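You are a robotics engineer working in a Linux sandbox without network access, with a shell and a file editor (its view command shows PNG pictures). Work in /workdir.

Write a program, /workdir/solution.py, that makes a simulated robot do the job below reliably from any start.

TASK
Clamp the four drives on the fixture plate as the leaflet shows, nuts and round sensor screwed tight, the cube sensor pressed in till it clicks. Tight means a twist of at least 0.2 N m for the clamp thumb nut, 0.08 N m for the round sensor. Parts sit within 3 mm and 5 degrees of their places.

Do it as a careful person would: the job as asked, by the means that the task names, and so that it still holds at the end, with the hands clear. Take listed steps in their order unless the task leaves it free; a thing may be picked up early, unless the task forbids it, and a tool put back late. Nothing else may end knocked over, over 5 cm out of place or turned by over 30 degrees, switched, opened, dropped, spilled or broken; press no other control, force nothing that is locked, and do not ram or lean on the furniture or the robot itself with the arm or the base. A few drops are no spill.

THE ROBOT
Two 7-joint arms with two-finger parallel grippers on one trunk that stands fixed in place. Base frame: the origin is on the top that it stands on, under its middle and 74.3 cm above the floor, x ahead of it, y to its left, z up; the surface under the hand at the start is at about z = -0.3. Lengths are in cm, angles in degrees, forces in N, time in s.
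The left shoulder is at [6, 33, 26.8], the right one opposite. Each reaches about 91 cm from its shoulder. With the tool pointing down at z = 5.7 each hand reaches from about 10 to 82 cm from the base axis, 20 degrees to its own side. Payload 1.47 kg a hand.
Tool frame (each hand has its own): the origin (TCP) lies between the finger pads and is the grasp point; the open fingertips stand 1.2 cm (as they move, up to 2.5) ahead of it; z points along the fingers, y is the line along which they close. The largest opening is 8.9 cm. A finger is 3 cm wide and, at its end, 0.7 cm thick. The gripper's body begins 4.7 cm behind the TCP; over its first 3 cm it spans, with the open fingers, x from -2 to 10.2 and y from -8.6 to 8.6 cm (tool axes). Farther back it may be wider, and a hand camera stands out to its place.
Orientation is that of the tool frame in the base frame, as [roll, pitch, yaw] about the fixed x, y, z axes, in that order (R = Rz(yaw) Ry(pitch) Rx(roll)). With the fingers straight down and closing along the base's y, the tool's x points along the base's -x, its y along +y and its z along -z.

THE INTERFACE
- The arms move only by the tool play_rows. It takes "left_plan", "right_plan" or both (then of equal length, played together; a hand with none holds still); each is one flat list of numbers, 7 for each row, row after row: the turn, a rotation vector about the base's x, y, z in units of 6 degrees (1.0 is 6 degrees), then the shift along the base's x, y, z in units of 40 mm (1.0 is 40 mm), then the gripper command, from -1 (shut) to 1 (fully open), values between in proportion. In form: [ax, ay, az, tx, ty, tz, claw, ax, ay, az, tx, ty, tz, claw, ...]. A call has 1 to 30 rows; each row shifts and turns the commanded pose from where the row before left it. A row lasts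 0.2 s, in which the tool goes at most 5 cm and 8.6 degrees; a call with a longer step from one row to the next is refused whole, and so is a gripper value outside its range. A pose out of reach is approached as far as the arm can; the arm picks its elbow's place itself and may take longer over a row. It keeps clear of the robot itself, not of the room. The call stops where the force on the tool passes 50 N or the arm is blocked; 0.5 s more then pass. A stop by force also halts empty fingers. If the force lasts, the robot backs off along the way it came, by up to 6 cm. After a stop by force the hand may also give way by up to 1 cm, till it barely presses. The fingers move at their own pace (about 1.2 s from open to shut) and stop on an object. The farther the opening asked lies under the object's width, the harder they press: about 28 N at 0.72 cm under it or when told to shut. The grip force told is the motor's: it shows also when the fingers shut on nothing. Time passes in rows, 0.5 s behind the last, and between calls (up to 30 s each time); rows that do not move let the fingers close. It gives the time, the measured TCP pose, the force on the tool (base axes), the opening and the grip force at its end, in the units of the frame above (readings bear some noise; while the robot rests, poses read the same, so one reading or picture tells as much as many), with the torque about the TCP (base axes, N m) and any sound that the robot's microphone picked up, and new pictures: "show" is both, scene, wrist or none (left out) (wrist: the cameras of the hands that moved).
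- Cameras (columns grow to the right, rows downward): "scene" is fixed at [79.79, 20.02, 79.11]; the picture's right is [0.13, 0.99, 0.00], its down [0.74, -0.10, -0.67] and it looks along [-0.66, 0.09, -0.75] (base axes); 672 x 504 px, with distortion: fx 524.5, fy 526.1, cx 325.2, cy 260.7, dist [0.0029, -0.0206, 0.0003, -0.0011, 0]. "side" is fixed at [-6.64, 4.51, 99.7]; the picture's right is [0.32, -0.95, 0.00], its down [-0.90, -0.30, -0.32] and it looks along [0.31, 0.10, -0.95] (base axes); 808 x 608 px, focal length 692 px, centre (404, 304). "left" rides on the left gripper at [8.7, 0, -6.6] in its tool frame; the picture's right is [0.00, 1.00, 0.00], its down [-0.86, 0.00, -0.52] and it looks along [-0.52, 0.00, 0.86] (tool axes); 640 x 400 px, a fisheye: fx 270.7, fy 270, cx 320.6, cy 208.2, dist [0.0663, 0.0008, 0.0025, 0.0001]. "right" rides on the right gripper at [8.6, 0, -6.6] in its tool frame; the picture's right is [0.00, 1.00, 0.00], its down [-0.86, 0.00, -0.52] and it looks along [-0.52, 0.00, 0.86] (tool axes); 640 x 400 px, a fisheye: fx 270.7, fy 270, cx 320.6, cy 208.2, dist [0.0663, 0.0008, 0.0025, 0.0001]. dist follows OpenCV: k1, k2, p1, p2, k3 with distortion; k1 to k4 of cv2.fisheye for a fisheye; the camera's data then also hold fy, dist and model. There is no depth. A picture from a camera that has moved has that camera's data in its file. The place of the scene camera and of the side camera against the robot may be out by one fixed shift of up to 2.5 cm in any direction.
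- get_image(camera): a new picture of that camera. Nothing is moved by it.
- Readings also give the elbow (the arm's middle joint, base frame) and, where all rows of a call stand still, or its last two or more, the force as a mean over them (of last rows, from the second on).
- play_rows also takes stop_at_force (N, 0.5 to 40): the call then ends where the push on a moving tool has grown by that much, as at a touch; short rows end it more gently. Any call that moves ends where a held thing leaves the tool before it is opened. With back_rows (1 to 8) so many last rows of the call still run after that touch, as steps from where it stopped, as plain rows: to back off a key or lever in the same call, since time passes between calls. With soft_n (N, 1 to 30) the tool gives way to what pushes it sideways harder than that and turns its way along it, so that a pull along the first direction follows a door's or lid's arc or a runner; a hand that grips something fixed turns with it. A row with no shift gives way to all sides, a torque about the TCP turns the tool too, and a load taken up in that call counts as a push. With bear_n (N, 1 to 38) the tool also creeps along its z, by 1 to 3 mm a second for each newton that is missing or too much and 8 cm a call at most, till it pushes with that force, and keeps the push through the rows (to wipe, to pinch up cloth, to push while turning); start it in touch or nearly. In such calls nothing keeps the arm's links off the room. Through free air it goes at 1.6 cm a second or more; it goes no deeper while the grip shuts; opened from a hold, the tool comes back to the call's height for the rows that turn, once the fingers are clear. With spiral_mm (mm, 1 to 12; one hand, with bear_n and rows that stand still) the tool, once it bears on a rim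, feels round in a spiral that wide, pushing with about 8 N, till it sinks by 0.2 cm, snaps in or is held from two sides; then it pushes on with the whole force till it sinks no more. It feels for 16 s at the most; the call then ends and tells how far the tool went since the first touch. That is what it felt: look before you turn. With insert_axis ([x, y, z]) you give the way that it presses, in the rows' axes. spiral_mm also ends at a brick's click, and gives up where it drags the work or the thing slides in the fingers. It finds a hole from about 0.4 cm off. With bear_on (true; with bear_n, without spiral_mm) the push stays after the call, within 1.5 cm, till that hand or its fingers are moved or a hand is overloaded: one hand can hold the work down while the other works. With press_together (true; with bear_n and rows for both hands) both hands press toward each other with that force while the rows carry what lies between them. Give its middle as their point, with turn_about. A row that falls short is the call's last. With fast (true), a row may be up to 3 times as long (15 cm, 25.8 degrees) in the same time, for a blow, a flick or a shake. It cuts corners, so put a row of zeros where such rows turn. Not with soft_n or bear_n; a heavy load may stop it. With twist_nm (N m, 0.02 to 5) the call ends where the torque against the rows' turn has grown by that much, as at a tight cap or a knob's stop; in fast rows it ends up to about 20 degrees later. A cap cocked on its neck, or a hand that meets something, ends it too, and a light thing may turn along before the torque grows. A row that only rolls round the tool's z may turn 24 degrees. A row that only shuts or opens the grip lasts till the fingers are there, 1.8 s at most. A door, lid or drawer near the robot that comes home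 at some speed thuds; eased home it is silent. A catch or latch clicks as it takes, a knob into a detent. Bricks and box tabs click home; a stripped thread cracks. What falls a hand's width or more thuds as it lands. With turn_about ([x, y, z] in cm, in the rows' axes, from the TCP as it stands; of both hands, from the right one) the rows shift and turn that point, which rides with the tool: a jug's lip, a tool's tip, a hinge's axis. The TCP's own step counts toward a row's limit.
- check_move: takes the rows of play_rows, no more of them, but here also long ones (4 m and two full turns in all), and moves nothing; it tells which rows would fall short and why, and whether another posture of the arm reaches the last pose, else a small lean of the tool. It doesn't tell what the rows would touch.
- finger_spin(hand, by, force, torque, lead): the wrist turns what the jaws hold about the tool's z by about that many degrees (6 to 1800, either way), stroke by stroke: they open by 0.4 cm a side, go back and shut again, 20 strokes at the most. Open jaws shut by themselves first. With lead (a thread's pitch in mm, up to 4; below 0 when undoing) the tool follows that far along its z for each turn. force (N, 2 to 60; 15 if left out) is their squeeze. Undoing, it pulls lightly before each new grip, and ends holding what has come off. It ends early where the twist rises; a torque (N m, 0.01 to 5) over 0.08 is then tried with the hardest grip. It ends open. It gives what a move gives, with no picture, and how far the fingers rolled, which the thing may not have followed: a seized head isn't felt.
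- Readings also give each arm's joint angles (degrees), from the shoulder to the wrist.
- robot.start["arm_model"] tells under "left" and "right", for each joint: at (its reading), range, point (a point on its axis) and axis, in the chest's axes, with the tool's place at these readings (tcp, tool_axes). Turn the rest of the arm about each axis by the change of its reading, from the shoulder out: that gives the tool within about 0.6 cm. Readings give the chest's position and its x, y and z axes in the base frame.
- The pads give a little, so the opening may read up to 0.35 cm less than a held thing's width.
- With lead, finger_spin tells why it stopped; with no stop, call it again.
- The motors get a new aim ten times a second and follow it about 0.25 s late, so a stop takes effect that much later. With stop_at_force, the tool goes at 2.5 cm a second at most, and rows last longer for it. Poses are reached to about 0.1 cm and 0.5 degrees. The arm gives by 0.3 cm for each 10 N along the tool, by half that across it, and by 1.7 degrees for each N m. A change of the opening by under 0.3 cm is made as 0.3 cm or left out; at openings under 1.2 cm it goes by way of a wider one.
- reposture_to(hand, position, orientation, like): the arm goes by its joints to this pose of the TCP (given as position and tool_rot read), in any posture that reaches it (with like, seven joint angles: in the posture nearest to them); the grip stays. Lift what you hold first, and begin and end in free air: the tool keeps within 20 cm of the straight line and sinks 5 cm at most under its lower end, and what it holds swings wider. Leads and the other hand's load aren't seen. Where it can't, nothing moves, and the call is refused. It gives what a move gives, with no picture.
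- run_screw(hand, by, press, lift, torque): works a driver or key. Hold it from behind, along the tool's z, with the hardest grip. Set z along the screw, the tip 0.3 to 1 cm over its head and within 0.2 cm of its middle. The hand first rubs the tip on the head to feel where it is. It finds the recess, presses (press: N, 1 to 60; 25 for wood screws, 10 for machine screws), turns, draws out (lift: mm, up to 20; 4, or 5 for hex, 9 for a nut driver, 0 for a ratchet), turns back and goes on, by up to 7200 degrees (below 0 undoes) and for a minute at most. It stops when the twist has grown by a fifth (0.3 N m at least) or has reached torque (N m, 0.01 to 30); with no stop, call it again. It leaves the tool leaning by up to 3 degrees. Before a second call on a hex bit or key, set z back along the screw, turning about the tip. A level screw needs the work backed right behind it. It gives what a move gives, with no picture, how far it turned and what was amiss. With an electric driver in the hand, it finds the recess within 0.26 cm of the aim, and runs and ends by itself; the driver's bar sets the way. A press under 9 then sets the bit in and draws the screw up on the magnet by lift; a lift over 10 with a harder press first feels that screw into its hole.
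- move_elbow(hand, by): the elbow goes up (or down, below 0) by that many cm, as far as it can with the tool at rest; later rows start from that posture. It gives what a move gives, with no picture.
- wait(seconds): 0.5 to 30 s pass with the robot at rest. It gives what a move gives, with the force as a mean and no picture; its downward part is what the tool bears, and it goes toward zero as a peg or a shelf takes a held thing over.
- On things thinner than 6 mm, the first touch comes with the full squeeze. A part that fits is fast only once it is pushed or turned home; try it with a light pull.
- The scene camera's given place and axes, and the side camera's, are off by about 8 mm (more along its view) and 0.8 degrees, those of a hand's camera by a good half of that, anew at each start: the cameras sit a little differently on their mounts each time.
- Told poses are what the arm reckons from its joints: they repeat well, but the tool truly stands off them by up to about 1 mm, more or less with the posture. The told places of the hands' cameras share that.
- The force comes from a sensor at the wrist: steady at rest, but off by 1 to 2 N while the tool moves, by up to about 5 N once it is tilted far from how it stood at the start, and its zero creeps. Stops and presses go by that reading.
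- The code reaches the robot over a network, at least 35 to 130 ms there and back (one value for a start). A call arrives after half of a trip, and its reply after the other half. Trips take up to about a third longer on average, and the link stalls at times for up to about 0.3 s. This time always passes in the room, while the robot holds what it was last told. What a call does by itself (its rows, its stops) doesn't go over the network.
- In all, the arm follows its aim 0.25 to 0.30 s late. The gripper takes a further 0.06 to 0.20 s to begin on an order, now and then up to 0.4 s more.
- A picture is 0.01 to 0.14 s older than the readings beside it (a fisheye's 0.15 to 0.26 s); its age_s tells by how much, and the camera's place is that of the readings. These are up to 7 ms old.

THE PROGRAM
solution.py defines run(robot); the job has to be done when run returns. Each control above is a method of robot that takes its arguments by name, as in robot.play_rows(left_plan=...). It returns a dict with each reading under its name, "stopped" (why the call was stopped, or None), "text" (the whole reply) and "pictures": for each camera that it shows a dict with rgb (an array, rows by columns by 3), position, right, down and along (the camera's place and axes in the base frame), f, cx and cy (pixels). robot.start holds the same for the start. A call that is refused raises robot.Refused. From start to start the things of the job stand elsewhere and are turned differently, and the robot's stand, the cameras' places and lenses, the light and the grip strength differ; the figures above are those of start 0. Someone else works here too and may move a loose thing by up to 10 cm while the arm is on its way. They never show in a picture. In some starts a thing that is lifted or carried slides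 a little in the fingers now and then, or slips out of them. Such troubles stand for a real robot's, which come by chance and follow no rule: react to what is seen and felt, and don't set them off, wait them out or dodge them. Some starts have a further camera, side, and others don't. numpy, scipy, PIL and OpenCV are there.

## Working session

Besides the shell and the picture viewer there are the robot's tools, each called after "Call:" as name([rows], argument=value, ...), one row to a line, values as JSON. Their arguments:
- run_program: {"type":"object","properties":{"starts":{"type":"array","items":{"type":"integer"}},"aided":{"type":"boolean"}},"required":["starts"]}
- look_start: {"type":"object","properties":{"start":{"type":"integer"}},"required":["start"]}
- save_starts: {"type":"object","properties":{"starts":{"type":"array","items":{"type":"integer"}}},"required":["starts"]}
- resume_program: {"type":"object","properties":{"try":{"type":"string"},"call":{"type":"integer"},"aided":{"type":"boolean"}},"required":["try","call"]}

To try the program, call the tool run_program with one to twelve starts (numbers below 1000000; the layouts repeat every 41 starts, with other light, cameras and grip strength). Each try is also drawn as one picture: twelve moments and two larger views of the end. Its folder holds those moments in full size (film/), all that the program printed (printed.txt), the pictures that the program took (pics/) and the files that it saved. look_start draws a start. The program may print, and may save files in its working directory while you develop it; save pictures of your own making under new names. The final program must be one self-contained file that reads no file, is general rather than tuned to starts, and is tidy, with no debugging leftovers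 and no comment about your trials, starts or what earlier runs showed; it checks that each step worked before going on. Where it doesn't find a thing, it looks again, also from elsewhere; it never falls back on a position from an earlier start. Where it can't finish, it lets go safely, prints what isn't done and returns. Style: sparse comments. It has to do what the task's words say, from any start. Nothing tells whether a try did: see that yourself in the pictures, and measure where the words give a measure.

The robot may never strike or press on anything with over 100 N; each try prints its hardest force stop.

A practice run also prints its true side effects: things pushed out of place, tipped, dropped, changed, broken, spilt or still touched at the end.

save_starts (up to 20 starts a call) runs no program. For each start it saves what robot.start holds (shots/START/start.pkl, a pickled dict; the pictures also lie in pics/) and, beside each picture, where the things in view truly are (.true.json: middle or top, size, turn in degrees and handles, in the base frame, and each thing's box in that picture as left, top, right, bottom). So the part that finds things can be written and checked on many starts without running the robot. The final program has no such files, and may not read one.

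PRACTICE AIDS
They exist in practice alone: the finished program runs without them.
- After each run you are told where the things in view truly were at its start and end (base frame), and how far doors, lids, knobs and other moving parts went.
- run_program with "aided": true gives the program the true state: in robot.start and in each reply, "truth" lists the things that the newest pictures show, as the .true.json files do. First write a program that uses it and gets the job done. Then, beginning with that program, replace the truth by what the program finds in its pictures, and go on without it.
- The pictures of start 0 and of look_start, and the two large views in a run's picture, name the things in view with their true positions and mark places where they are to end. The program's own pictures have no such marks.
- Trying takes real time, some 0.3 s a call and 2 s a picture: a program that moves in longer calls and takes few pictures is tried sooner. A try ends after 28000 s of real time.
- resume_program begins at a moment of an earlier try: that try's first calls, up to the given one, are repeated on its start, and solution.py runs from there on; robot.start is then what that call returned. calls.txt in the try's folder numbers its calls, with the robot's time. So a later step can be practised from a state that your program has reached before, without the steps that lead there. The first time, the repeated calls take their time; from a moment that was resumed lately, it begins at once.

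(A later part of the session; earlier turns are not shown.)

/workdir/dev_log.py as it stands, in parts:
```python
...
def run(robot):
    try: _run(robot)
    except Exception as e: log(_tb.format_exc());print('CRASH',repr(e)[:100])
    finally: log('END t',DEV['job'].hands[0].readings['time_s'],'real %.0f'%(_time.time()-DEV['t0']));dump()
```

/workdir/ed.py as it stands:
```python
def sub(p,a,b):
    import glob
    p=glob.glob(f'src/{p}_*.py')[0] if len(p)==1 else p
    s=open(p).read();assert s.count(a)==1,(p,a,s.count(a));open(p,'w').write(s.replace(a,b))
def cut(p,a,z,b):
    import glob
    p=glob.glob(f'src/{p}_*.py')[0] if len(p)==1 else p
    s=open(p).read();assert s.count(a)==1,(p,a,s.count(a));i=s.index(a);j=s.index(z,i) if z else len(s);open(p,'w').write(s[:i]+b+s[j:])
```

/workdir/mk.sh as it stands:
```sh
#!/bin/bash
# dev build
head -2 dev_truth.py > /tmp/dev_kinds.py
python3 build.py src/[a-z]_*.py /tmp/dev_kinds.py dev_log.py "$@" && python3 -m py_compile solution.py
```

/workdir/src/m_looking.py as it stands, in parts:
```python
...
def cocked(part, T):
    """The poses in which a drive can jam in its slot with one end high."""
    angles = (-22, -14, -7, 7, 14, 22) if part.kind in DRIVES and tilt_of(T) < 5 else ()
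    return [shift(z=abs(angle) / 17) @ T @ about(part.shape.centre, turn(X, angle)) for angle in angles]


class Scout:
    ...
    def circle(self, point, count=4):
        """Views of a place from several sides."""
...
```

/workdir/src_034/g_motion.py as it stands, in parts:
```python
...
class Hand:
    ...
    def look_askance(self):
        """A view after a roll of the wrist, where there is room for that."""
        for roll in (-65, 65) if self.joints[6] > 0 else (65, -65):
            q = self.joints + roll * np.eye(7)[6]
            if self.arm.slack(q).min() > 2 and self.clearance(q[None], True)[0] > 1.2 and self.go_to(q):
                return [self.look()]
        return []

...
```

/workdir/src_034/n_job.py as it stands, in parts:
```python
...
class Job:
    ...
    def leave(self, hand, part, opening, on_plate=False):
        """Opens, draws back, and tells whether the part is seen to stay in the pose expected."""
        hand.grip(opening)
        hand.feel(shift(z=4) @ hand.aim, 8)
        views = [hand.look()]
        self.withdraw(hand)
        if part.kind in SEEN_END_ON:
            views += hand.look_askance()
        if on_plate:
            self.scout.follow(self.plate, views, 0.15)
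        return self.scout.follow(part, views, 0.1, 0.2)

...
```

```bash
cd /workdir; grep -hE "  fit v[0-9]+ \w+ (drive|comb) [12] 0.1 e" runs/03*/log.txt | awk '{print $4,$5}' | sort | uniq -c
cat > /tmp/e.py <<'E'
from ed import *
sub('n',"views += hand.look_askance()","views += hand.look_askance() or self.scout.circle(part.centre)")
E
PYTHONPATH=. python3 /tmp/e.py; grep -n "TROUBLE" runs/034_start7[57]/log.txt | cut -c1-120; grep -B14 -A14 "TROUBLE the .* thumb nut is not seen" runs/034_start75/log.txt | grep -v repost | sed 's/ T\[[^]]*\]//; s/^ *//' | cut -c1-260
```

```text
     57 comb 2
     73 drive 2
runs/034_start75/log.txt:455:TROUBLE the first thumb nut is not seen in its seat
runs/034_start77/log.txt:83:TROUBLE the fingers did not close on the round sensor
runs/034_start77/log.txt:186:TROUBLE the round sensor is not fast yet
runs/034_start77/log.txt:555:TROUBLE the second thumb nut is not seen in its seat
fit v75 fixture plate 2 0.12 e0.50 p0.87 s0.44 n1490 moved [0.01 0.01 0.  ] off[-0.02 -0.02 -0.01] yaw-0.8 tilt0.1/0
offer [27.4  19.25 13.63]
#441 852.3 r play_r1 {stop_at_force: 8} p[27.36,19.24,15.39] r[179.9,-1.4,-64.8] F[-0.1,-0.1,-0.4] w2.64/27.8  
#442 853.9 r play_r8 {stop_at_force: 4} p[27.34,19.27,14.55] r[179.8,-1.3,-64.8] F[-0.4,-0.2,0.5] w2.61/27.8  stopped in row 5 (right hand): the force on the tool changed by as much as was asked; the commanded pose now lies on the row's line, as far along as t
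#443 854.8 r play_r1  p[27.34,19.27,14.55] r[179.8,-1.3,-64.8] F[-0.6,-1.0,2.5] w2.61/28.3  
#444 856.1 r play_r3 {stop_at_force: 4} p[27.34,19.26,14.55] r[179.8,-1.3,-64.8] F[0.0,-0.2,0.2] w2.61/27.9  stopped in row 3 (right hand): the force on the tool changed by as much as was asked; the commanded pose now lies on the row's line, as far along as th
offered [-0.06  0.01  0.92]
#445 919.4 r finger {by: 1080,torque: 0.3,lead: 1.1} p[27.45,19.13,14.24] r[179.7,-0.7,-110.3] F[-0.2,-0.3,0.3] w3.96/0.0 q[76,23,-9,101,5,57,175] d0 fingers rolled: 950.0 | strokes: 6
#446 980.9 r finger {by: 1080,torque: 0.3,lead: 1.1} p[27.47,19.11,14.01] r[179.0,-0.6,-90.6] F[-0.4,-0.3,0.4] w3.83/0.1 q[67,23,1,101,0,57,158] d0 fingers rolled: 880.0 | strokes: 6
#447 1018.4 r finger {by: 1080,torque: 0.3,lead: 1.1} p[27.42,19.13,13.93] r[178.9,0.2,-43.8] F[-0.2,-0.5,0.2] w3.83/0.0 q[60,24,9,101,-4,57,114] d0 fingers rolled: 323.0 | strokes: 4 | stopped: the twist at the wrist rose to the torque asked for
#448 1019.2 r play_r1  p[27.42,19.13,13.93] r[178.9,0.2,-43.8] F[-0.1,-0.5,0.2] w3.83/0.0  
#449 1021.5 r play_r8 {stop_at_force: 8} p[27.46,19.15,17.93] r[179.0,0.2,-43.8] F[-0.4,-0.3,0.2] w3.83/0.1  
fit v76 fixture plate 1 0.15 e0.55 p0.87 s0.48 n780 moved [-0.01 -0.02  0.  ] off[-0.03 -0.04 -0.01] yaw-0.7 tilt0.0/0
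fit v76 first thumb nut 1 0.1 e0.68 p0.98 s0.66 n54 moved [-0.03 -0.    0.32] off[ 0.06 -0.04  0.22] yaw62.1 tilt3.0/0
TROUBLE the first thumb nut is not seen in its seat
LOCATE first thumb nut
#453 1026.6 r play_r1  p[27.46,11.91,19.22] r[-179.9,-5.9,-90.0] F[0.0,-0.3,0.1] w8.84/0.0  
fit v80 fixture plate 4 0.25 e0.53 p0.81 s0.43 n2376 moved [ 0.06 -0.02  0.06] off[ 0.03 -0.06  0.04] yaw-0.6 tilt0.1/0
fit v80 first thumb nut 4 0.25 e0.66 p0.96 s0.64 n182 moved [-0.03  0.   -0.14] off[ 0.02 -0.04  0.08] yaw61.5 tilt0.8/0
fit v80 first thumb nut 4 0.25 e0.02 p0.05 s0.00 n91 moved [-0.1   0.16  0.06] off[ 8.16  5.7  -0.03] yaw-12.4 tilt0.4/0
fit v80 first thumb nut 4 0.25 e0.66 p0.96 s0.64 n182 moved [-0.04  0.02  0.17] off[ 0.02 -0.04  0.08] yaw61.8 tilt0.7/0
fit v80 first thumb nut 4 0.25 e0.67 p0.96 s0.64 n182 moved [-0.04  0.02 -0.77] off[ 0.02 -0.04  0.08] yaw61.7 tilt0.7/0
fit v80 rack 4 0.25 e0.68 p0.95 s0.65 n296 moved [-0.03 -0.04 -0.  ] -
LOCATED first thumb nut [27.42 19.05 10.98] off[ 0.02 -0.05  0.08] yaw61.5 tilt0.6/0
```

```bash
cd /workdir; f() { sed -n "$1p" runs/034_start77/log.txt | grep -v repost | sed 's/ T\[[^]]*\]//; s/^ *//; s/stopped in row \([0-9]*\) ([a-z]* hand): the force on the tool changed.*/TOUCH\1/; s/{stop_at_force: /{/; s/play_r/p/' | cut -c1-220; }; f 68,92; echo ...; f 112,132; echo ...; f 180,222
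```

```text
#64 129.1 l p9 {8} p[44.41,-8.48,6.69] r[179.9,-0.1,-60.0] F[0.0,-0.1,0.2] w2.76/0.1  
#67 132.4 l p7  p[44.32,-8.44,16.43] r[179.9,-0.1,-60.0] F[0.2,-0.5,-0.1] w2.76/0.1  
fit v15 round sensor 1 0.1 e0.58 p0.96 s0.56 n66 moved [-0.01 -0.06  0.11] off[-0.01  0.04  0.07] yaw-7.5 tilt91.7/93
PLAN round sensor sweep 45 ('right', 'cost 0.0', 'open 3.06', 'bench', array([44.4 , -8.4 , -0.04])) 3s
#68 137.7 r p1  p[14.45,-80.81,41.36] r[172.9,-1.2,-179.9] F[0.0,0.2,0.0] w3.08/0.0  
fit v16 round sensor 1 0.25 e0.63 p0.91 s0.57 n54 moved [ 0.06 -0.06  0.01] off[ 0.05 -0.02  0.08] yaw-7.9 tilt91.6/93
#76 153.4 r p20 {5.0} p[45.23,-9.84,7.25] r[179.8,35.7,-59.8] F[0.1,0.1,0.6] w3.08/0.0  
fit v17 round sensor 1 0.25 e0.57 p0.88 s0.50 n70 moved [ 0.03 -0.12  0.09] off[ 0.08 -0.14  0.17] yaw-7.7 tilt92.2/93
fit v17 round sensor 2 0.08 e0.59 p0.91 s0.53 n124 moved [-0.03  0.06 -0.03] off[ 0.05 -0.08  0.14] yaw-7.9 tilt92.4/93
#79 157.0 r p8 {5.0} p[45.26,-9.77,3.36] r[179.8,36.2,-59.8] F[0.1,0.4,0.7] w3.08/0.0  
#80 158.5 r p1  p[45.28,-9.78,3.41] r[179.8,36.2,-59.8] F[-0.3,0.3,3.3] w1.44/27.5  
TROUBLE the fingers did not close on the round sensor
#81 160.0 r p1  p[45.26,-9.76,3.29] r[179.7,36.2,-59.8] F[0.0,0.5,0.7] w2.11/0.0  
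#82 162.4 r p9  p[45.22,-9.83,16.64] r[179.8,36.2,-59.8] F[0.1,0.3,0.5] w2.11/0.1  
LOCATE round sensor
#84 166.6 r p1  p[44.46,-15.74,19.61] r[-180.0,-6.1,-90.0] F[0.2,0.1,0.0] w8.88/0.0  
fit v21 round sensor 4 0.25 e0.75 p0.94 s0.71 n134 moved [ 0.06  0.26 -0.05] off[0.01 0.09 0.09] yaw-7.7 tilt91.9/93
...
load v24 close e0.47 n56 wide e0.47  by [-0.    0.09  0.  ] 0.1 off[-0.02  0.18  0.08] yaw70.9 tilt0.2/2
#113 214.8 r p27 {5.0} p[43.43,-6.75,3.72] r[179.8,34.0,119.8] F[-0.7,-0.4,-0.9] w1.55/27.3  
load v25 close e0.48 n58 wide e0.48  by [0.05 0.01 0.01] 0.2 off[-0.04  0.18  0.08] yaw70.8 tilt0.3/2
offer [43.37 -6.83  2.98]
#116 217.2 r p1 {8} p[43.43,-6.75,3.75] r[179.8,34.0,119.8] F[-0.6,-0.3,-0.8] w1.55/27.1  
#117 218.8 r p5 {4} p[43.45,-6.76,3.07] r[179.8,34.0,119.8] F[-0.6,-0.4,-0.4] w1.55/27.9  TOUCH5
offered [0.08 0.07 0.09]
#118 220.1 r p1  p[43.45,-6.76,3.06] r[179.8,34.0,119.8] F[-0.6,-0.4,-0.4] w3.04/0.0  
#119 222.6 r p9 {8} p[43.43,-6.79,7.03] r[179.8,34.0,119.8] F[-0.6,-0.3,-0.5] w3.04/0.2  
#122 225.7 r p6  p[43.43,-6.74,16.46] r[-179.7,34.0,120.2] F[-0.6,-0.2,-0.5] w3.04/0.1  
fit v26 round sensor 1 0.1 e0.72 p0.96 s0.70 n75 moved [0.03 0.04 0.12] off[-0.07  0.14  0.12] yaw68.9 tilt2.6/0
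PLAN round sensor sweep 45 ('left', 'cost 0.0', 'open 2.80', 'seat', array([20.02, 19.72,  2.36])) 1s
#123 228.9 l p1  p[14.43,80.91,41.36] r[178.3,6.8,68.2] F[0.0,-0.4,0.0] w2.76/0.0  
fit v27 round sensor 1 0.25 e0.30 p0.63 s0.19 n36 moved [ 0.12 -0.25  0.  ] off[ 0.05 -0.11  0.01] yaw67.7 tilt0.0/0
#133 246.8 l p21 {5.0} p[44.65,-8.61,7.31] r[-179.9,0.0,86.8] F[-0.3,-0.4,0.2] w2.76/0.1  
...
#177 399.4 l finger {by: 90,torque: 0.12,lead: 0.6} p[19.96,19.71,5.91] r[179.9,0.0,121.7] F[0.3,-0.1,0.2] w1.6/27.9 q[67,-4,-22,154,176,-30,-10] d0 fingers rolled: 0.0 | strokes: 3 | stopped: the arm has no room for the
#178 400.7 l p1  p[19.96,19.71,5.91] r[179.9,0.0,121.7] F[-0.2,-0.4,0.2] w2.76/0.0  
#179 403.2 l p9 {8} p[19.96,19.72,9.85] r[179.9,0.0,121.7] F[-0.1,-0.4,-0.2] w2.76/0.1  
#182 406.1 l p5  p[19.99,19.71,16.44] r[179.9,0.0,121.7] F[-0.2,-0.4,0.0] w2.76/0.1  
fit v31 fixture plate 1 0.15 e0.50 p0.99 s0.50 n215 moved [0.05 0.06 0.  ] off[ 0.15 -0.11 -0.02] yaw0.5 tilt0.0/0
fit v31 round sensor 1 0.1 e0.51 p0.93 s0.47 n59 moved [0.   0.13 0.06] off[ 0.03 -0.04 -0.03] yaw-69.7 tilt1.3/0
TROUBLE the round sensor is not fast yet
LOCATE round sensor
#185 412.7 l p1  p[20.0,12.57,19.61] r[-179.8,-5.9,-90.0] F[0.1,-0.3,-0.1] w8.88/0.2  
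fit v35 fixture plate 4 0.25 e0.50 p0.99 s0.49 n1175 moved [-0.11  0.11  0.02] off[ 0.04 -0.   -0.  ] yaw0.3 tilt0.0/0
fit v35 round sensor 4 0.25 e0.48 p0.92 s0.44 n137 moved [-0.03  0.03  0.09] off[ 0.   -0.01  0.06] yaw-59.9 tilt0.5/0
fit v35 round sensor 4 0.25 e0.01 p0.05 s0.00 n20 moved [-0.06  0.06 -0.1 ] off[ 24.47 -28.29  -2.59] yaw-67.0 tilt0.3/0
fit v35 round sensor 4 0.25 e0.47 p0.91 s0.42 n137 moved [-0.08  0.1   0.15] off[-0.01 -0.02  0.05] yaw75.3 tilt1.4/0
fit v35 round sensor 4 0.25 e0.48 p0.89 s0.43 n137 moved [-0.07  0.11 -0.34] off[ 0.   -0.02  0.06] yaw64.4 tilt0.7/0
fit v35 red drive 4 0.25 e0.75 p0.89 s0.67 n195 moved [-0.01 -0.01  0.01] off[-0.02  0.01 -0.04] yaw0.3 tilt0.0/0
fit v35 blue drive 4 0.25 e0.72 p0.93 s0.67 n192 moved [-0.02  0.01  0.01] off[ 0.    0.03 -0.04] yaw0.2 tilt0.0/0
fit v35 green drive 4 0.25 e0.70 p0.64 s0.45 n190 moved [ 0.04 -0.02  0.01] off[ 0.1  -0.01 -0.04] yaw0.5 tilt0.0/0
fit v35 rack 4 0.25 e0.64 p0.70 s0.45 n262 moved [0.01 0.   0.  ] -
LOCATED round sensor [20.   19.69  4.06] off[ 0.   -0.01  0.06] yaw-59.6 tilt0.5/0
#197 429.8 l p1  p[20.01,26.79,19.59] r[-179.9,-6.1,89.9] F[-0.1,-0.5,-0.1] w2.76/0.2  
fit v36 round sensor 1 0.25 e0.43 p0.68 s0.29 n42 moved [-0.02 -0.02 -0.  ] off[-0.02 -0.03  0.06] yaw-60.5 tilt0.5/0
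#203 439.7 l p15 {5.0} p[19.98,19.69,9.92] r[180.0,-0.4,-123.3] F[-0.3,-0.3,0.2] w2.76/0.0  
fit v37 round sensor 1 0.25 e0.55 p0.90 s0.50 n63 moved [0.02 0.06 0.  ] off[-0.01  0.02  0.06] yaw-60.2 tilt0.0/0
fit v37 round sensor 2 0.08 e0.50 p0.78 s0.39 n105 moved [-0.   -0.01  0.  ] off[-0.01  0.02  0.06] yaw-60.1 tilt0.0/0
#206 443.6 l p9 {5.0} p[19.98,19.79,5.91] r[-179.9,0.2,-123.4] F[-0.2,-0.2,0.2] w2.76/0.0  
#207 444.8 l p1  p[20.0,19.78,5.91] r[-179.9,0.1,-122.9] F[0.4,-0.5,0.0] w1.6/27.7  
offer [19.99 19.72  5.78]
#208 445.7 l p1 {8} p[20.0,19.78,5.91] r[-179.9,0.1,-122.9] F[0.5,-0.6,0.0] w1.6/28.0  
#209 446.8 l p3 {4} p[20.0,19.78,5.91] r[-179.9,0.1,-122.9] F[0.1,-0.4,0.3] w1.6/28.2  TOUCH2
#210 447.6 l p1  p[20.0,19.77,5.91] r[-179.9,0.2,-122.9] F[-0.7,0.3,3.9] w1.6/27.6  
#211 448.9 l p3 {4} p[19.99,19.78,5.91] r[-179.9,0.1,-122.9] F[-0.3,-0.2,0.1] w1.6/28.3  TOUCH3
offered [-0.    0.06  0.13]
#212 454.3 l finger {by: 30,torque: 0.12,lead: 0.6} p[20.02,19.75,5.9] r[-179.9,0.0,-153.1] F[-0.3,-0.5,0.0] w2.48/0.0 q[121,-16,-67,156,152,-33,106] d0 fingers rolled: 30.0 | strokes: 1
#213 456.6 l p8  p[20.01,19.75,5.87] r[-180.0,0.1,-93.1] F[-0.3,-0.4,0.0] w2.48/0.0  
#214 463.4 l finger {by: 60,torque: 0.12,lead: 0.6} p[20.03,19.72,5.89] r[-180.0,-0.3,-153.0] F[-0.2,-0.3,0.0] w2.48/0.0 q[90,-6,-43,154,173,-30,80] d0 fingers rolled: 60.0 | strokes: 1
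#215 465.7 l p8  p[20.02,19.73,5.9] r[180.0,0.2,-93.1] F[0.0,-0.6,0.1] w2.48/0.0  
```

```bash
cd /workdir; sed -i "s/'real %.0f'%(_time.time()-DEV\['t0'\]));dump()/'real %.0f'%(_time.time()-DEV['t0']),'MB',__import__('resource').getrusage(0).ru_maxrss\/\/1024);dump()/" dev_log.py; tail -2 dev_log.py
export OMP_NUM_THREADS=1; (python3 t70.py 0 034_start7 034_start8 024_start7 > /tmp/a0 & python3 t70.py 1 034_start7 034_start8 024_start7 >/tmp/a1; wait); cat /tmp/a0 /tmp/a1; ./mk.sh; wc solution.py
```

```text
    except Exception as e: log(_tb.format_exc());print('CRASH',repr(e)[:100])
    finally: log('END t',DEV['job'].hands[0].readings['time_s'],'real %.0f'%(_time.time()-DEV['t0']),'MB',__import__('resource').getrusage(0).ru_maxrss//1024);dump()
034_start76 [] {} 23s
034_start78 [] {} 22s
034_start80 [] {} 22s
034_start75 [] {} 23s
034_start77 [] {} 22s
034_start79 [] {} 22s
034_start81 [] {} 22s
  2328  14144 116897 solution.py
```

Call:
run_program(starts=[82,83,84,85,86,88,89,91,92,93,94,95], aided=true)

```text
start 82: the program ran to its end; ended at 1334 s after 553 calls; force stops 0; side effects: none; picture: runs/035_start82/film.png
truly, at the start (base frame, cm): fixture plate middle [14.3, 13.6, 5.3], turned -83.0 degrees; comb block middle [40.9, 31.6, 1.1], turned -66.0 degrees; comb block middle [37.2, 11.9, 1.1], turned 130.0 degrees; red test drive middle [24.6, 34.4, 3.7], turned -82.0 degrees; yellow test drive middle [23.9, 39.5, 3.7], turned -82.0 degrees; blue test drive middle [24.9, 31.8, 3.7], turned -82.0 degrees; green test drive middle [24.2, 37.0, 3.7], turned -82.0 degrees; spacer sleeve middle [37.0, 3.1, 3.9], turned -85.0 degrees; spacer sleeve middle [37.6, -2.4, 3.9], turned -85.0 degrees; clamp bar middle [35.3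, 27.1, 0.5], turned -85.0 degrees; clamp thumb nut middle [17.2, -0.3, 0.6], turned 52.0 degrees; clamp thumb nut middle [37.0, -7.1, 0.6], turned 153.0 degrees; round sensor middle [29.1, 25.9, 0.5], turned 59.0 degrees; cube sensor middle [47.5, -3.0, 0.4], turned -179.0 degrees; peg board middle [31.1, -0.2, 0.7], turned -85.0 degrees; drive fixture leaflet middle [58.8, 21.3, 12.9], turned -84.0 degrees
truly, at the end (base frame, cm): fixture plate middle [14.4, 13.6, 5.3], turned -84.0 degrees; comb block middle [19.1, 14.1, 2.4], turned 96.0 degrees; comb block middle [9.5, 13.0, 2.4], turned -84.0 degrees; red test drive middle [13.8, 17.4, 5.2], turned -84.0 degrees; yellow test drive middle [14.2, 14.8, 5.2], turned -84.0 degrees; blue test drive middle [14.4, 12.2, 5.2], turned -84.0 degrees; green test drive middle [14.7, 9.6, 5.2], turned -84.0 degrees; spacer sleeve middle [13.6, 20.7, 5.1], turned -106.0 degrees; spacer sleeve middle [15.1, 6.4, 5.1], turned -78.0 degrees; clamp bar middle [14.5, 13.6, 9.6], turned -84.0 degrees; clamp thumb nut middle [13.6, 20.7, 10.9], turned 57.0 degrees; clamp thumb nut middle [15.1, 6.4, 10.9], turned 147.0 degrees; round sensor middle [10.0, 5.7, 3.6], turned -95.0 degrees; cube sensor middle [14.5, 13.6, 11.1], turned -84.0 degrees
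The fixture is built.

start 83: the program ran to its end; ended at 1313 s after 806 calls; force stops 0; side effects: none; picture: runs/035_start83/film.png
truly, at the start (base frame, cm): fixture plate middle [22.4, 10.1, 5.5], turned -28.0 degrees; comb block middle [49.6, 24.7, 1.4], turned -80.0 degrees; comb block middle [47.0, -5.6, 1.4], turned 75.0 degrees; red test drive middle [30.0, 25.9, 4.0], turned -99.0 degrees; yellow test drive middle [30.8, 31.0, 4.0], turned -99.0 degrees; blue test drive middle [29.6, 23.3, 4.0], turned -99.0 degrees; green test drive middle [30.4, 28.5, 4.0], turned -99.0 degrees; spacer sleeve middle [37.9, -5.5, 4.1], turned -95.0 degrees; spacer sleeve middle [37.4, -11.1, 4.1], turned -95.0 degrees; clamp bar middle [41.9, 7.8, 0.7], turned -95.0 degrees; clamp thumb nut middle [35.9, -15.9, 0.8], turned -107.0 degrees; clamp thumb nut middle [15.5, -16.3, 0.8], turned 89.0 degrees; round sensor middle [36.3, 10.2, 0.7], turned 171.0 degrees; cube sensor middle [42.6, -16.2, 0.7], turned -84.0 degrees; drive fixture leaflet middle [61.5, 0.3, 13.1], turned -95.0 degrees; drive holder middle [30.2, 27.2, 1.1], turned -99.0 degrees
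truly, at the end (base frame, cm): fixture plate middle [22.4, 10.3, 5.5], turned -27.0 degrees; comb block middle [24.8, 14.9, 2.5], turned 153.0 degrees; comb block middle [20.2, 5.8, 2.7], turned -27.0 degrees; red test drive middle [18.8, 11.8, 6.2], turned -28.0 degrees; yellow test drive middle [30.8, 31.1, 4.0], turned -99.0 degrees; blue test drive middle [29.6, 23.3, 4.0], turned -99.0 degrees; green test drive middle [30.4, 28.5, 4.0], turned -99.0 degrees; spacer sleeve middle [37.9, -5.5, 4.1], turned -95.0 degrees; spacer sleeve middle [37.4, -11.1, 4.1], turned -95.0 degrees; clamp bar middle [41.9, 7.8, 0.7], turned -95.0 degrees; clamp thumb nut middle [35.9, -15.9, 0.8], turned -107.0 degrees; clamp thumb nut middle [15.5, -16.3, 0.8], turned 89.0 degrees; round sensor middle [26.6, 2.2, 3.8], turned -83.0 degrees; cube sensor middle [42.6, -16.2, 0.7], turned -84.0 degrees
Trying again: the red drive does not go into its seat.
Trying again: the red drive is not seen in its seat.
Trying again: the red drive is not seen in its seat.
Trying again: the red drive slipped out of the fingers.
Trying again: the red drive is not seen in its seat.
Trying again: the fingers do not get round the red drive.
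Trying again: the red drive is not seen in its seat.
Trying again: the red drive is not seen in its seat.
Trying again: the red drive is not seen in its seat.
Trying again: the red drive is not seen in its seat.
Stopping: the red drive is not seen in its seat.
Not done: red drive, yellow drive, blue drive, green drive, first sleeve, second sleeve, clamp bar, first thumb nut, second thumb nut, cube sensor.

start 84: the program ran to its end; ended at 1476 s after 696 calls; force stops 0; side effects: none; picture: runs/035_start84/film.png
truly, at the start (base frame, cm): fixture plate middle [29.4, 23.4, 5.1], turned -89.0 degrees; comb block middle [46.2, 29.8, 1.0], turned 94.0 degrees; comb block middle [47.1, 16.6, 1.0], turned 91.0 degrees; red test drive middle [29.8, 39.6, 3.6], turned -94.0 degrees; yellow test drive middle [30.2, 44.8, 3.6], turned -94.0 degrees; blue test drive middle [29.6, 37.0, 3.6], turned -94.0 degrees; green test drive middle [30.0, 42.2, 3.6], turned -94.0 degrees; spacer sleeve middle [30.6, 10.0, 3.8], turned -86.0 degrees; spacer sleeve middle [31.0, 4.4, 3.8], turned -86.0 degrees; clamp bar middle [40.4, 30.1, 0.4], turned -84.0 degrees; clamp thumb nut middle [16.3, 21.4, 0.5], turned -146.0 degrees; clamp thumb nut middle [39.0, 1.5, 0.5], turned 80.0 degrees; round sensor middle [37.9, 9.1, 0.4], turned 113.0 degrees; cube sensor middle [27.0, 10.0, 0.9], turned 19.0 degrees; memory strip middle [32.4, -6.8, 1.7], turned 1.0 degrees; memory strip middle [32.4, -9.2, 1.7], turned 1.0 degrees
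truly, at the end (base frame, cm): fixture plate middle [29.4, 23.4, 5.1], turned -89.0 degrees; comb block middle [24.6, 23.3, 2.3], turned -89.0 degrees; comb block middle [34.4, 23.5, 2.3], turned 91.0 degrees; red test drive middle [29.5, 27.3, 5.1], turned -89.0 degrees; yellow test drive middle [29.5, 24.7, 5.1], turned -89.0 degrees; blue test drive middle [29.5, 22.1, 5.1], turned -89.0 degrees; green test drive middle [29.6, 19.5, 5.1], turned -89.0 degrees; spacer sleeve middle [29.3, 30.6, 5.0], turned -97.0 degrees; spacer sleeve middle [29.6, 16.2, 5.0], turned -88.0 degrees; clamp bar middle [29.5, 23.3, 9.5], turned -89.0 degrees; clamp thumb nut middle [29.6, 16.2, 10.8], turned 154.0 degrees; clamp thumb nut middle [29.3, 30.6, 10.8], turned 33.0 degrees; round sensor middle [24.4, 15.9, 3.5], turned -76.0 degrees; cube sensor middle [29.5, 23.3, 10.9], turned -89.0 degrees
Trying again: the first thumb nut slipped out of the fingers.
Trying again: the cube sensor slipped out of the fingers.
The fixture is built.

start 85: the program ran to its end; ended at 1249 s after 549 calls; force stops 0; side effects: none; picture: runs/035_start85/film.png
truly, at the start (base frame, cm): fixture plate middle [29.5, 17.2, 4.8], turned -97.0 degrees; comb block middle [41.4, 32.8, 0.7], turned 148.0 degrees; comb block middle [48.9, 19.1, 0.7], turned -111.0 degrees; red test drive middle [24.7, 34.1, 3.3], turned -87.0 degrees; yellow test drive middle [24.4, 39.3, 3.3], turned -87.0 degrees; blue test drive middle [24.9, 31.5, 3.3], turned -87.0 degrees; green test drive middle [24.6, 36.7, 3.3], turned -87.0 degrees; spacer sleeve middle [36.4, 1.3, 3.5], turned -97.0 degrees; spacer sleeve middle [35.7, -4.3, 3.5], turned -97.0 degrees; clamp bar middle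 [41.2, 13.8, 0.1], turned -109.0 degrees; clamp thumb nut middle [18.1, 19.6, 0.2], turned -178.0 degrees; clamp thumb nut middle [27.5, -7.2, 0.2], turned -154.0 degrees; round sensor middle [16.5, -0.3, 0.1], turned 121.0 degrees; cube sensor middle [24.1, 2.3, 0.6], turned 8.0 degrees; peg board middle [29.9, -0.8, 0.3], turned -97.0 degrees; drive fixture leaflet middle [61.7, 13.4, 12.5], turned -97.0 degrees
truly, at the end (base frame, cm): fixture plate middle [29.4, 17.1, 4.8], turned -97.0 degrees; comb block middle [34.2, 16.5, 2.0], turned 83.0 degrees; comb block middle [24.6, 17.7, 2.0], turned -97.0 degrees; red test drive middle [29.8, 20.9, 4.8], turned -97.0 degrees; yellow test drive middle [29.5, 18.4, 4.8], turned -97.0 degrees; blue test drive middle [29.2, 15.8, 4.8], turned -97.0 degrees; green test drive middle [28.9, 13.3, 4.8], turned -97.0 degrees; spacer sleeve middle [30.3, 24.3, 4.7], turned -96.0 degrees; spacer sleeve middle [28.5, 10.0, 4.7], turned -102.0 degrees; clamp bar middle [29.4, 17.2, 9.2], turned -97.0 degrees; clamp thumb nut middle [28.5, 10.0, 10.5], turned 161.0 degrees; clamp thumb nut middle [30.4, 24.3, 10.5], turned 125.0 degrees; round sensor middle [23.4, 10.5, 3.2], turned -118.0 degrees; cube sensor middle [29.4, 17.2, 10.6], turned 83.0 degrees
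The fixture is built.

start 86: the program ran to its end; ended at 1302 s after 559 calls; force stops 0; side effects: none; picture: runs/035_start86/film.png
truly, at the start (base frame, cm): fixture plate middle [31.9, 10.5, 4.8], turned -96.0 degrees; comb block middle [50.4, 5.9, 0.7], turned -103.0 degrees; comb block middle [46.6, -11.8, 0.7], turned 82.0 degrees; red test drive middle [32.2, 27.9, 3.3], turned -101.0 degrees; yellow test drive middle [33.1, 33.1, 3.3], turned -101.0 degrees; blue test drive middle [31.7, 25.4, 3.3], turned -101.0 degrees; green test drive middle [32.6, 30.5, 3.3], turned -101.0 degrees; spacer sleeve middle [39.1, -5.4, 3.5], turned -93.0 degrees; spacer sleeve middle [38.8, -11.0, 3.5], turned -93.0 degrees; clamp bar middle [45.0, 7.6, 0.0], turned -102.0 degrees; clamp thumb nut middle [45.7, 25.2, 0.2], turned -123.0 degrees; clamp thumb nut middle [13.1, 4.8, 0.2], turned -94.0 degrees; round sensor middle [49.1, 19.6, 0.1], turned -14.0 degrees; cube sensor middle [14.1, 12.2, 0.0], turned -19.0 degrees; drive fixture leaflet middle [64.1, 6.9, 12.5], turned -96.0 degrees; peg board middle [32.8, -7.9, 0.3], turned -93.0 degrees
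truly, at the end (base frame, cm): fixture plate middle [31.8, 10.5, 4.8], turned -97.0 degrees; comb block middle [27.0, 11.1, 2.0], turned -97.0 degrees; comb block middle [36.6, 9.9, 2.0], turned 83.0 degrees; red test drive middle [32.2, 14.3, 4.8], turned -97.0 degrees; yellow test drive middle [31.9, 11.7, 4.8], turned -97.0 degrees; blue test drive middle [31.6, 9.2, 4.8], turned -97.0 degrees; green test drive middle [31.3, 6.6, 4.8], turned -97.0 degrees; spacer sleeve middle [32.6, 17.7, 4.7], turned -97.0 degrees; spacer sleeve middle [31.0, 3.4, 4.7], turned -101.0 degrees; clamp bar middle [31.7, 10.5, 9.2], turned -97.0 degrees; clamp thumb nut middle [31.0, 3.4, 10.5], turned -158.0 degrees; clamp thumb nut middle [32.7, 17.7, 10.5], turned -120.0 degrees; round sensor middle [25.8, 3.8, 3.2], turned 89.0 degrees; cube sensor middle [31.7, 10.5, 10.6], turned 173.0 degrees
The fixture is built.

start 88: the program ran to its end; ended at 1480 s after 692 calls; force stops 0; side effects: none; picture: runs/035_start88/film.png
truly, at the start (base frame, cm): fixture plate middle [23.4, 46.2, 4.9], turned -177.0 degrees; comb block middle [38.4, 64.2, 0.8], turned 79.0 degrees; comb block middle [44.7, 46.1, 0.8], turned -90.0 degrees; red test drive middle [18.5, 63.3, 3.4], turned -129.0 degrees; yellow test drive middle [21.8, 67.4, 3.4], turned -129.0 degrees; blue test drive middle [16.9, 61.3, 3.4], turned -129.0 degrees; green test drive middle [20.2, 65.3, 3.4], turned -129.0 degrees; spacer sleeve middle [43.0, 32.6, 3.5], turned -97.0 degrees; spacer sleeve middle [42.3, 27.0, 3.5], turned -97.0 degrees; clamp bar middle [38.5, 48.1, 0.1], turned -98.0 degrees; clamp thumb nut middle [22.8, 31.3, 0.2], turned -82.0 degrees; clamp thumb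 nut middle [22.7, 23.6, 0.2], turned -43.0 degrees; round sensor middle [35.9, 29.6, 0.8], turned -82.0 degrees; cube sensor middle [35.1, 21.9, 0.1], turned -126.0 degrees; burn-in card leaflet middle [58.5, -6.2, 12.5], turned -93.0 degrees; memory strip middle [29.3, 10.2, 1.4], turned -3.0 degrees
truly, at the end (base frame, cm): fixture plate middle [23.3, 46.2, 4.9], turned -177.0 degrees; comb block middle [23.6, 41.3, 2.1], turned 3.0 degrees; comb block middle [23.1, 51.1, 2.1], turned -177.0 degrees; red test drive middle [27.3, 46.5, 4.9], turned -177.0 degrees; yellow test drive middle [24.7, 46.4, 4.9], turned -177.0 degrees; blue test drive middle [22.1, 46.3, 4.9], turned -177.0 degrees; green test drive middle [19.5, 46.1, 4.9], turned -177.0 degrees; spacer sleeve middle [30.5, 46.6, 4.7], turned -93.0 degrees; spacer sleeve middle [16.1, 45.8, 4.7], turned -147.0 degrees; clamp bar middle [23.3, 46.3, 9.2], turned -177.0 degrees; clamp thumb nut middle [30.5, 46.6, 10.5], turned -116.0 degrees; clamp thumb nut middle [16.1, 45.8, 10.5], turned -54.0 degrees; round sensor middle [15.6, 51.0, 3.2], turned 113.0 degrees; cube sensor middle [23.3, 46.3, 10.7], turned 93.0 degrees; drive holder middle [19.3, 64.3, 0.5], turned -129.0 degrees
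Trying again: the round sensor is no longer where it was.
Trying again: the second thumb nut slipped out of the fingers.
The fixture is built.

start 89: the program ran to its end; ended at 1619 s after 758 calls; force stops 0; side effects: none; picture: runs/035_start89/film.png
truly, at the start (base frame, cm): fixture plate middle [23.2, 18.3, 4.8], turned -160.0 degrees; comb block middle [40.5, 39.4, 0.7], turned -71.0 degrees; comb block middle [45.0, 22.7, 0.7], turned -106.0 degrees; red test drive middle [20.7, 35.5, 3.3], turned -70.0 degrees; yellow test drive middle [19.0, 40.4, 3.3], turned -70.0 degrees; blue test drive middle [21.6, 33.0, 3.3], turned -70.0 degrees; green test drive middle [19.9, 37.9, 3.3], turned -70.0 degrees; spacer sleeve middle [43.1, 2.1, 3.5], turned -92.0 degrees; spacer sleeve middle [42.9, -3.5, 3.5], turned -92.0 degrees; clamp bar middle [38.6, 23.7, 0.0], turned -86.0 degrees; clamp thumb nut middle [32.4, 3.9, 0.8], turned 177.0 degrees; clamp thumb nut middle [31.1, -4.5, 0.8], turned 75.0 degrees; round sensor middle [25.6, -2.2, 0.0], turned 139.0 degrees; cube sensor middle [37.9, 12.1, 0.0], turned -83.0 degrees; peg board middle [36.8, -0.5, 0.3], turned -92.0 degrees; memory strip middle [33.6, -9.8, 1.4], turned 4.0 degrees
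truly, at the end (base frame, cm): fixture plate middle [23.0, 18.4, 4.8], turned -161.0 degrees; comb block middle [24.5, 13.8, 2.0], turned 19.0 degrees; comb block middle [21.4, 23.0, 2.0], turned -161.0 degrees; red test drive middle [26.6, 19.6, 4.8], turned 19.0 degrees; yellow test drive middle [24.2, 18.8, 4.8], turned -161.0 degrees; blue test drive middle [21.8, 17.9, 4.8], turned -161.0 degrees; green test drive middle [19.3, 17.1, 4.8], turned -161.0 degrees; spacer sleeve middle [29.8, 20.8, 4.7], turned -101.0 degrees; spacer sleeve middle [16.1, 16.1, 4.7], turned -108.0 degrees; clamp bar middle [23.0, 18.4, 9.1], turned -161.0 degrees; clamp thumb nut middle [16.2, 16.1, 10.5], turned 171.0 degrees; clamp thumb nut middle [29.8, 20.8, 10.5], turned 142.0 degrees; round sensor middle [14.3, 20.9, 3.2], turned 107.0 degrees; cube sensor middle [23.0, 18.4, 10.6], turned 109.0 degrees
Trying again: the red drive slipped out of the fingers.
Trying again: the first thumb nut slipped out of the fingers.
Trying again: the first thumb nut is no longer where it was.
Trying again: the first thumb nut is no longer where it was.
Trying again: the first thumb nut slipped out of the fingers.
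The fixture is built.

start 91: the program ran to its end; ended at 1498 s after 683 calls; force stops 0; side effects: none; picture: runs/035_start91/film.png
truly, at the start (base frame, cm): fixture plate middle [28.4, 16.5, 5.3], turned -97.0 degrees; comb block middle [48.2, 18.4, 1.2], turned -101.0 degrees; comb block middle [45.4, 4.2, 1.2], turned -87.0 degrees; red test drive middle [31.7, 31.6, 3.8], turned -100.0 degrees; yellow test drive middle [32.6, 36.8, 3.8], turned -100.0 degrees; blue test drive middle [31.3, 29.1, 3.8], turned -100.0 degrees; green test drive middle [32.1, 34.2, 3.8], turned -100.0 degrees; spacer sleeve middle [33.0, -1.4, 3.9], turned -93.0 degrees; spacer sleeve middle [32.7, -7.0, 3.9], turned -93.0 degrees; clamp bar middle [40.0, 15.1, 0.5], turned -97.0 degrees; clamp thumb nut middle [46.6, -13.8, 0.6], turned 176.0 degrees; clamp thumb nut middle [14.0, 15.2, 0.6], turned -46.0 degrees; round sensor middle [42.7, 32.7, 0.5], turned 172.0 degrees; cube sensor middle [39.7, -2.1, 0.5], turned -128.0 degrees; drive holder middle [31.9, 32.9, 0.9], turned -100.0 degrees; drive fixture leaflet middle [60.6, 12.8, 12.9], turned -97.0 degrees
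truly, at the end (base frame, cm): fixture plate middle [28.4, 16.6, 5.3], turned -97.0 degrees; comb block middle [33.2, 15.9, 2.5], turned 83.0 degrees; comb block middle [23.5, 17.1, 2.5], turned -97.0 degrees; red test drive middle [28.8, 20.4, 5.3], turned -97.0 degrees; yellow test drive middle [28.5, 17.9, 5.3], turned -97.0 degrees; blue test drive middle [28.3, 15.2, 5.3], turned -97.0 degrees; green test drive middle [27.8, 12.7, 5.3], turned -97.0 degrees; spacer sleeve middle [29.2, 23.6, 5.1], turned -90.0 degrees; spacer sleeve middle [27.5, 9.5, 5.1], turned -93.0 degrees; clamp bar middle [28.4, 16.5, 9.6], turned -97.0 degrees; clamp thumb nut middle [27.5, 9.4, 10.9], turned 155.0 degrees; clamp thumb nut middle [29.2, 23.7, 10.9], turned -75.0 degrees; round sensor middle [22.3, 9.8, 3.6], turned 69.0 degrees; cube sensor middle [28.4, 16.5, 11.1], turned -97.0 degrees
Trying again: the first sleeve is no longer where it was.
Trying again: the cube sensor is no longer where it was.
The fixture is built.

start 92: the program ran to its end; ended at 1402 s after 628 calls; force stops 0; side effects: none; picture: runs/035_start92/film.png
truly, at the start (base frame, cm): fixture plate middle [29.3, 11.4, 5.1], turned -92.0 degrees; comb block middle [41.6, 26.9, 1.0], turned -158.0 degrees; comb block middle [46.6, 1.0, 1.0], turned -74.0 degrees; red test drive middle [28.4, 27.7, 3.6], turned -88.0 degrees; yellow test drive middle [28.2, 32.9, 3.6], turned -88.0 degrees; blue test drive middle [28.5, 25.1, 3.6], turned -88.0 degrees; green test drive middle [28.3, 30.3, 3.6], turned -88.0 degrees; spacer sleeve middle [37.2, -3.8, 3.8], turned -92.0 degrees; spacer sleeve middle [37.0, -9.4, 3.8], turned -92.0 degrees; clamp bar middle [40.1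, 9.4, 0.3], turned -92.0 degrees; clamp thumb nut middle [12.5, -2.5, 0.5], turned 111.0 degrees; clamp thumb nut middle [47.1, -9.6, 0.5], turned -26.0 degrees; round sensor middle [18.2, -16.6, 0.4], turned 119.0 degrees; cube sensor middle [25.7, -5.7, 0.9], turned -1.0 degrees; drive fixture leaflet middle [61.6, 10.0, 12.8], turned -92.0 degrees; drive holder middle [28.4, 29.0, 0.7], turned -88.0 degrees
truly, at the end (base frame, cm): fixture plate middle [29.2, 11.4, 5.1], turned -93.0 degrees; comb block middle [34.2, 11.2, 2.3], turned 87.0 degrees; comb block middle [24.4, 11.7, 2.3], turned -93.0 degrees; red test drive middle [29.5, 15.3, 5.1], turned -93.0 degrees; yellow test drive middle [29.3, 12.7, 5.1], turned -93.0 degrees; blue test drive middle [29.3, 10.1, 5.1], turned -93.0 degrees; green test drive middle [29.0, 7.5, 5.1], turned -93.0 degrees; spacer sleeve middle [29.6, 18.6, 5.0], turned -93.0 degrees; spacer sleeve middle [28.9, 4.3, 5.0], turned -94.0 degrees; clamp bar middle [29.2, 11.5, 9.5], turned -93.0 degrees; clamp thumb nut middle [28.9, 4.2, 10.8], turned 105.0 degrees; clamp thumb nut middle [29.6, 18.6, 10.8], turned -40.0 degrees; round sensor middle [23.7, 4.3, 3.5], turned 118.0 degrees; cube sensor middle [29.2, 11.5, 10.9], turned 87.0 degrees
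Trying again: the second comb is no longer where it was.
The fixture is built.

start 93: the program ran to its end; ended at 1274 s after 580 calls; force stops 0; side effects: none; picture: runs/035_start93/film.png
truly, at the start (base frame, cm): fixture plate middle [21.0, 15.5, 4.7], turned -83.0 degrees; comb block middle [39.1, 31.3, 0.6], turned 124.0 degrees; comb block middle [42.2, -5.1, 0.6], turned -93.0 degrees; red test drive middle [25.1, 31.7, 3.2], turned -92.0 degrees; yellow test drive middle [25.3, 36.9, 3.2], turned -92.0 degrees; blue test drive middle [25.1, 29.1, 3.2], turned -92.0 degrees; green test drive middle [25.2, 34.3, 3.2], turned -92.0 degrees; spacer sleeve middle [34.6, 0.1, 3.4], turned -93.0 degrees; spacer sleeve middle [34.3, -5.5, 3.4], turned -93.0 degrees; clamp bar middle [38.7, 15.1, -0.1], turned -135.0 degrees; clamp thumb nut middle [33.5, -10.5, 0.1], turned -4.0 degrees; clamp thumb nut middle [15.4, -5.2, 0.1], turned 134.0 degrees; round sensor middle [26.7, 1.5, 0.6], turned -21.0 degrees; cube sensor middle [26.6, -4.5, 0.5], turned 31.0 degrees; drive fixture leaflet middle [58.2, 12.8, 12.4], turned -91.0 degrees; drive holder middle [25.2, 33.0, 0.3], turned -92.0 degrees
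truly, at the end (base frame, cm): fixture plate middle [21.1, 15.6, 4.7], turned -83.0 degrees; comb block middle [16.3, 14.9, 1.9], turned -83.0 degrees; comb block middle [26.0, 16.1, 1.9], turned 97.0 degrees; red test drive middle [20.8, 19.4, 4.7], turned -83.0 degrees; yellow test drive middle [21.1, 16.8, 4.7], turned -83.0 degrees; blue test drive middle [21.4, 14.3, 4.7], turned -83.0 degrees; green test drive middle [21.7, 11.6, 4.7], turned -83.0 degrees; spacer sleeve middle [20.3, 22.7, 4.6], turned -116.0 degrees; spacer sleeve middle [22.0, 8.4, 4.6], turned -79.0 degrees; clamp bar middle [21.2, 15.5, 9.0], turned -83.0 degrees; clamp thumb nut middle [20.2, 22.7, 10.4], turned -33.0 degrees; clamp thumb nut middle [22.0, 8.4, 10.4], turned 122.0 degrees; round sensor middle [16.9, 7.6, 3.1], turned -33.0 degrees; cube sensor middle [21.2, 15.5, 10.5], turned 97.0 degrees
Trying again: the first sleeve is no longer where it was.
The fixture is built.

start 94: the program ran to its end; ended at 1286 s after 556 calls; force stops 0; side effects: none; picture: runs/035_start94/film.png
truly, at the start (base frame, cm): fixture plate middle [25.6, 14.9, 5.0], turned 15.0 degrees; comb block middle [49.2, 24.3, 0.9], turned 100.0 degrees; comb block middle [47.0, 2.5, 0.9], turned 84.0 degrees; red test drive middle [31.8, 29.4, 3.5], turned -92.0 degrees; yellow test drive middle [32.0, 34.6, 3.5], turned -92.0 degrees; blue test drive middle [31.7, 26.8, 3.5], turned -92.0 degrees; green test drive middle [31.9, 32.0, 3.5], turned -92.0 degrees; spacer sleeve middle [29.3, -0.2, 3.6], turned -71.0 degrees; spacer sleeve middle [31.1, -5.5, 3.6], turned -71.0 degrees; clamp bar middle [41.1, 14.9, 0.2], turned -87.0 degrees; clamp thumb nut middle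 [44.5, -6.3, 0.3], turned 69.0 degrees; clamp thumb nut middle [21.6, -0.6, 0.9], turned 169.0 degrees; round sensor middle [13.3, -15.5, 0.2], turned -6.0 degrees; cube sensor middle [49.2, 14.8, 0.2], turned -124.0 degrees; drive fixture leaflet middle [62.9, 11.4, 12.6], turned -92.0 degrees; peg board middle [24.4, -4.8, 0.5], turned -71.0 degrees
truly, at the end (base frame, cm): fixture plate middle [25.6, 14.9, 5.0], turned 15.0 degrees; comb block middle [24.4, 19.6, 2.2], turned -164.0 degrees; comb block middle [27.0, 10.1, 2.2], turned 15.0 degrees; red test drive middle [22.0, 13.7, 5.0], turned 15.0 degrees; yellow test drive middle [24.4, 14.4, 5.0], turned 15.0 degrees; blue test drive middle [27.0, 15.2, 5.0], turned 15.0 degrees; green test drive middle [29.4, 15.8, 5.0], turned 15.0 degrees; spacer sleeve middle [18.7, 13.0, 4.8], turned -77.0 degrees; spacer sleeve middle [32.6, 16.8, 4.8], turned -81.0 degrees; clamp bar middle [25.7, 14.9, 9.3], turned -165.0 degrees; clamp thumb nut middle [32.6, 16.8, 10.6], turned 44.0 degrees; clamp thumb nut middle [18.7, 12.9, 10.6], turned 146.0 degrees; round sensor middle [34.2, 11.8, 3.3], turned 134.0 degrees; cube sensor middle [25.7, 14.9, 10.8], turned 105.0 degrees
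The fixture is built.

start 95: the program ran to its end; ended at 1481 s after 668 calls; force stops 0; side effects: none; picture: runs/035_start95/film.png
truly, at the start (base frame, cm): fixture plate middle [25.4, 15.7, 5.3], turned 167.0 degrees; comb block middle [46.2, 34.3, 1.2], turned -79.0 degrees; comb block middle [43.4, 6.4, 1.2], turned 88.0 degrees; red test drive middle [27.9, 34.7, 3.8], turned -96.0 degrees; yellow test drive middle [28.5, 39.9, 3.8], turned -96.0 degrees; blue test drive middle [27.6, 32.1, 3.8], turned -96.0 degrees; green test drive middle [28.2, 37.3, 3.8], turned -96.0 degrees; spacer sleeve middle [36.8, 3.3, 4.0], turned -94.0 degrees; spacer sleeve middle [36.4, -2.3, 4.0], turned -94.0 degrees; clamp bar middle [39.3, 17.0, 0.5], turned -90.0 degrees; clamp thumb nut middle [3.2, 10.7, 0.7], turned -25.0 degrees; clamp thumb nut middle [44.1, -5.1, 0.7], turned -39.0 degrees; round sensor middle [39.8, 35.8, 0.5], turned 39.0 degrees; cube sensor middle [16.7, -0.6, 0.5], turned 80.0 degrees; drive holder middle [28.0, 36.0, 0.9], turned -96.0 degrees; peg board middle [30.4, 0.9, 0.8], turned -94.0 degrees
truly, at the end (base frame, cm): fixture plate middle [25.5, 15.8, 5.3], turned 166.0 degrees; comb block middle [24.2, 11.1, 2.5], turned -14.0 degrees; comb block middle [26.7, 20.5, 2.5], turned 166.0 degrees; red test drive middle [29.2, 14.8, 5.3], turned 166.0 degrees; yellow test drive middle [26.6, 15.5, 5.3], turned 166.0 degrees; blue test drive middle [24.1, 16.1, 5.3], turned 166.0 degrees; green test drive middle [21.6, 16.8, 5.3], turned 166.0 degrees; spacer sleeve middle [32.5, 14.0, 5.2], turned -97.0 degrees; spacer sleeve middle [18.6, 17.7, 5.2], turned -104.0 degrees; clamp bar middle [25.6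, 15.8, 9.6], turned -14.0 degrees; clamp thumb nut middle [18.5, 17.6, 11.0], turned 2.0 degrees; clamp thumb nut middle [32.5, 14.0, 11.0], turned -67.0 degrees; round sensor middle [19.6, 22.7, 3.7], turned -50.0 degrees; cube sensor middle [25.6, 15.8, 11.1], turned -14.0 degrees
Trying again: the round sensor is not fast yet.
Trying again: the round sensor is no longer where it was.
The fixture is built.
```

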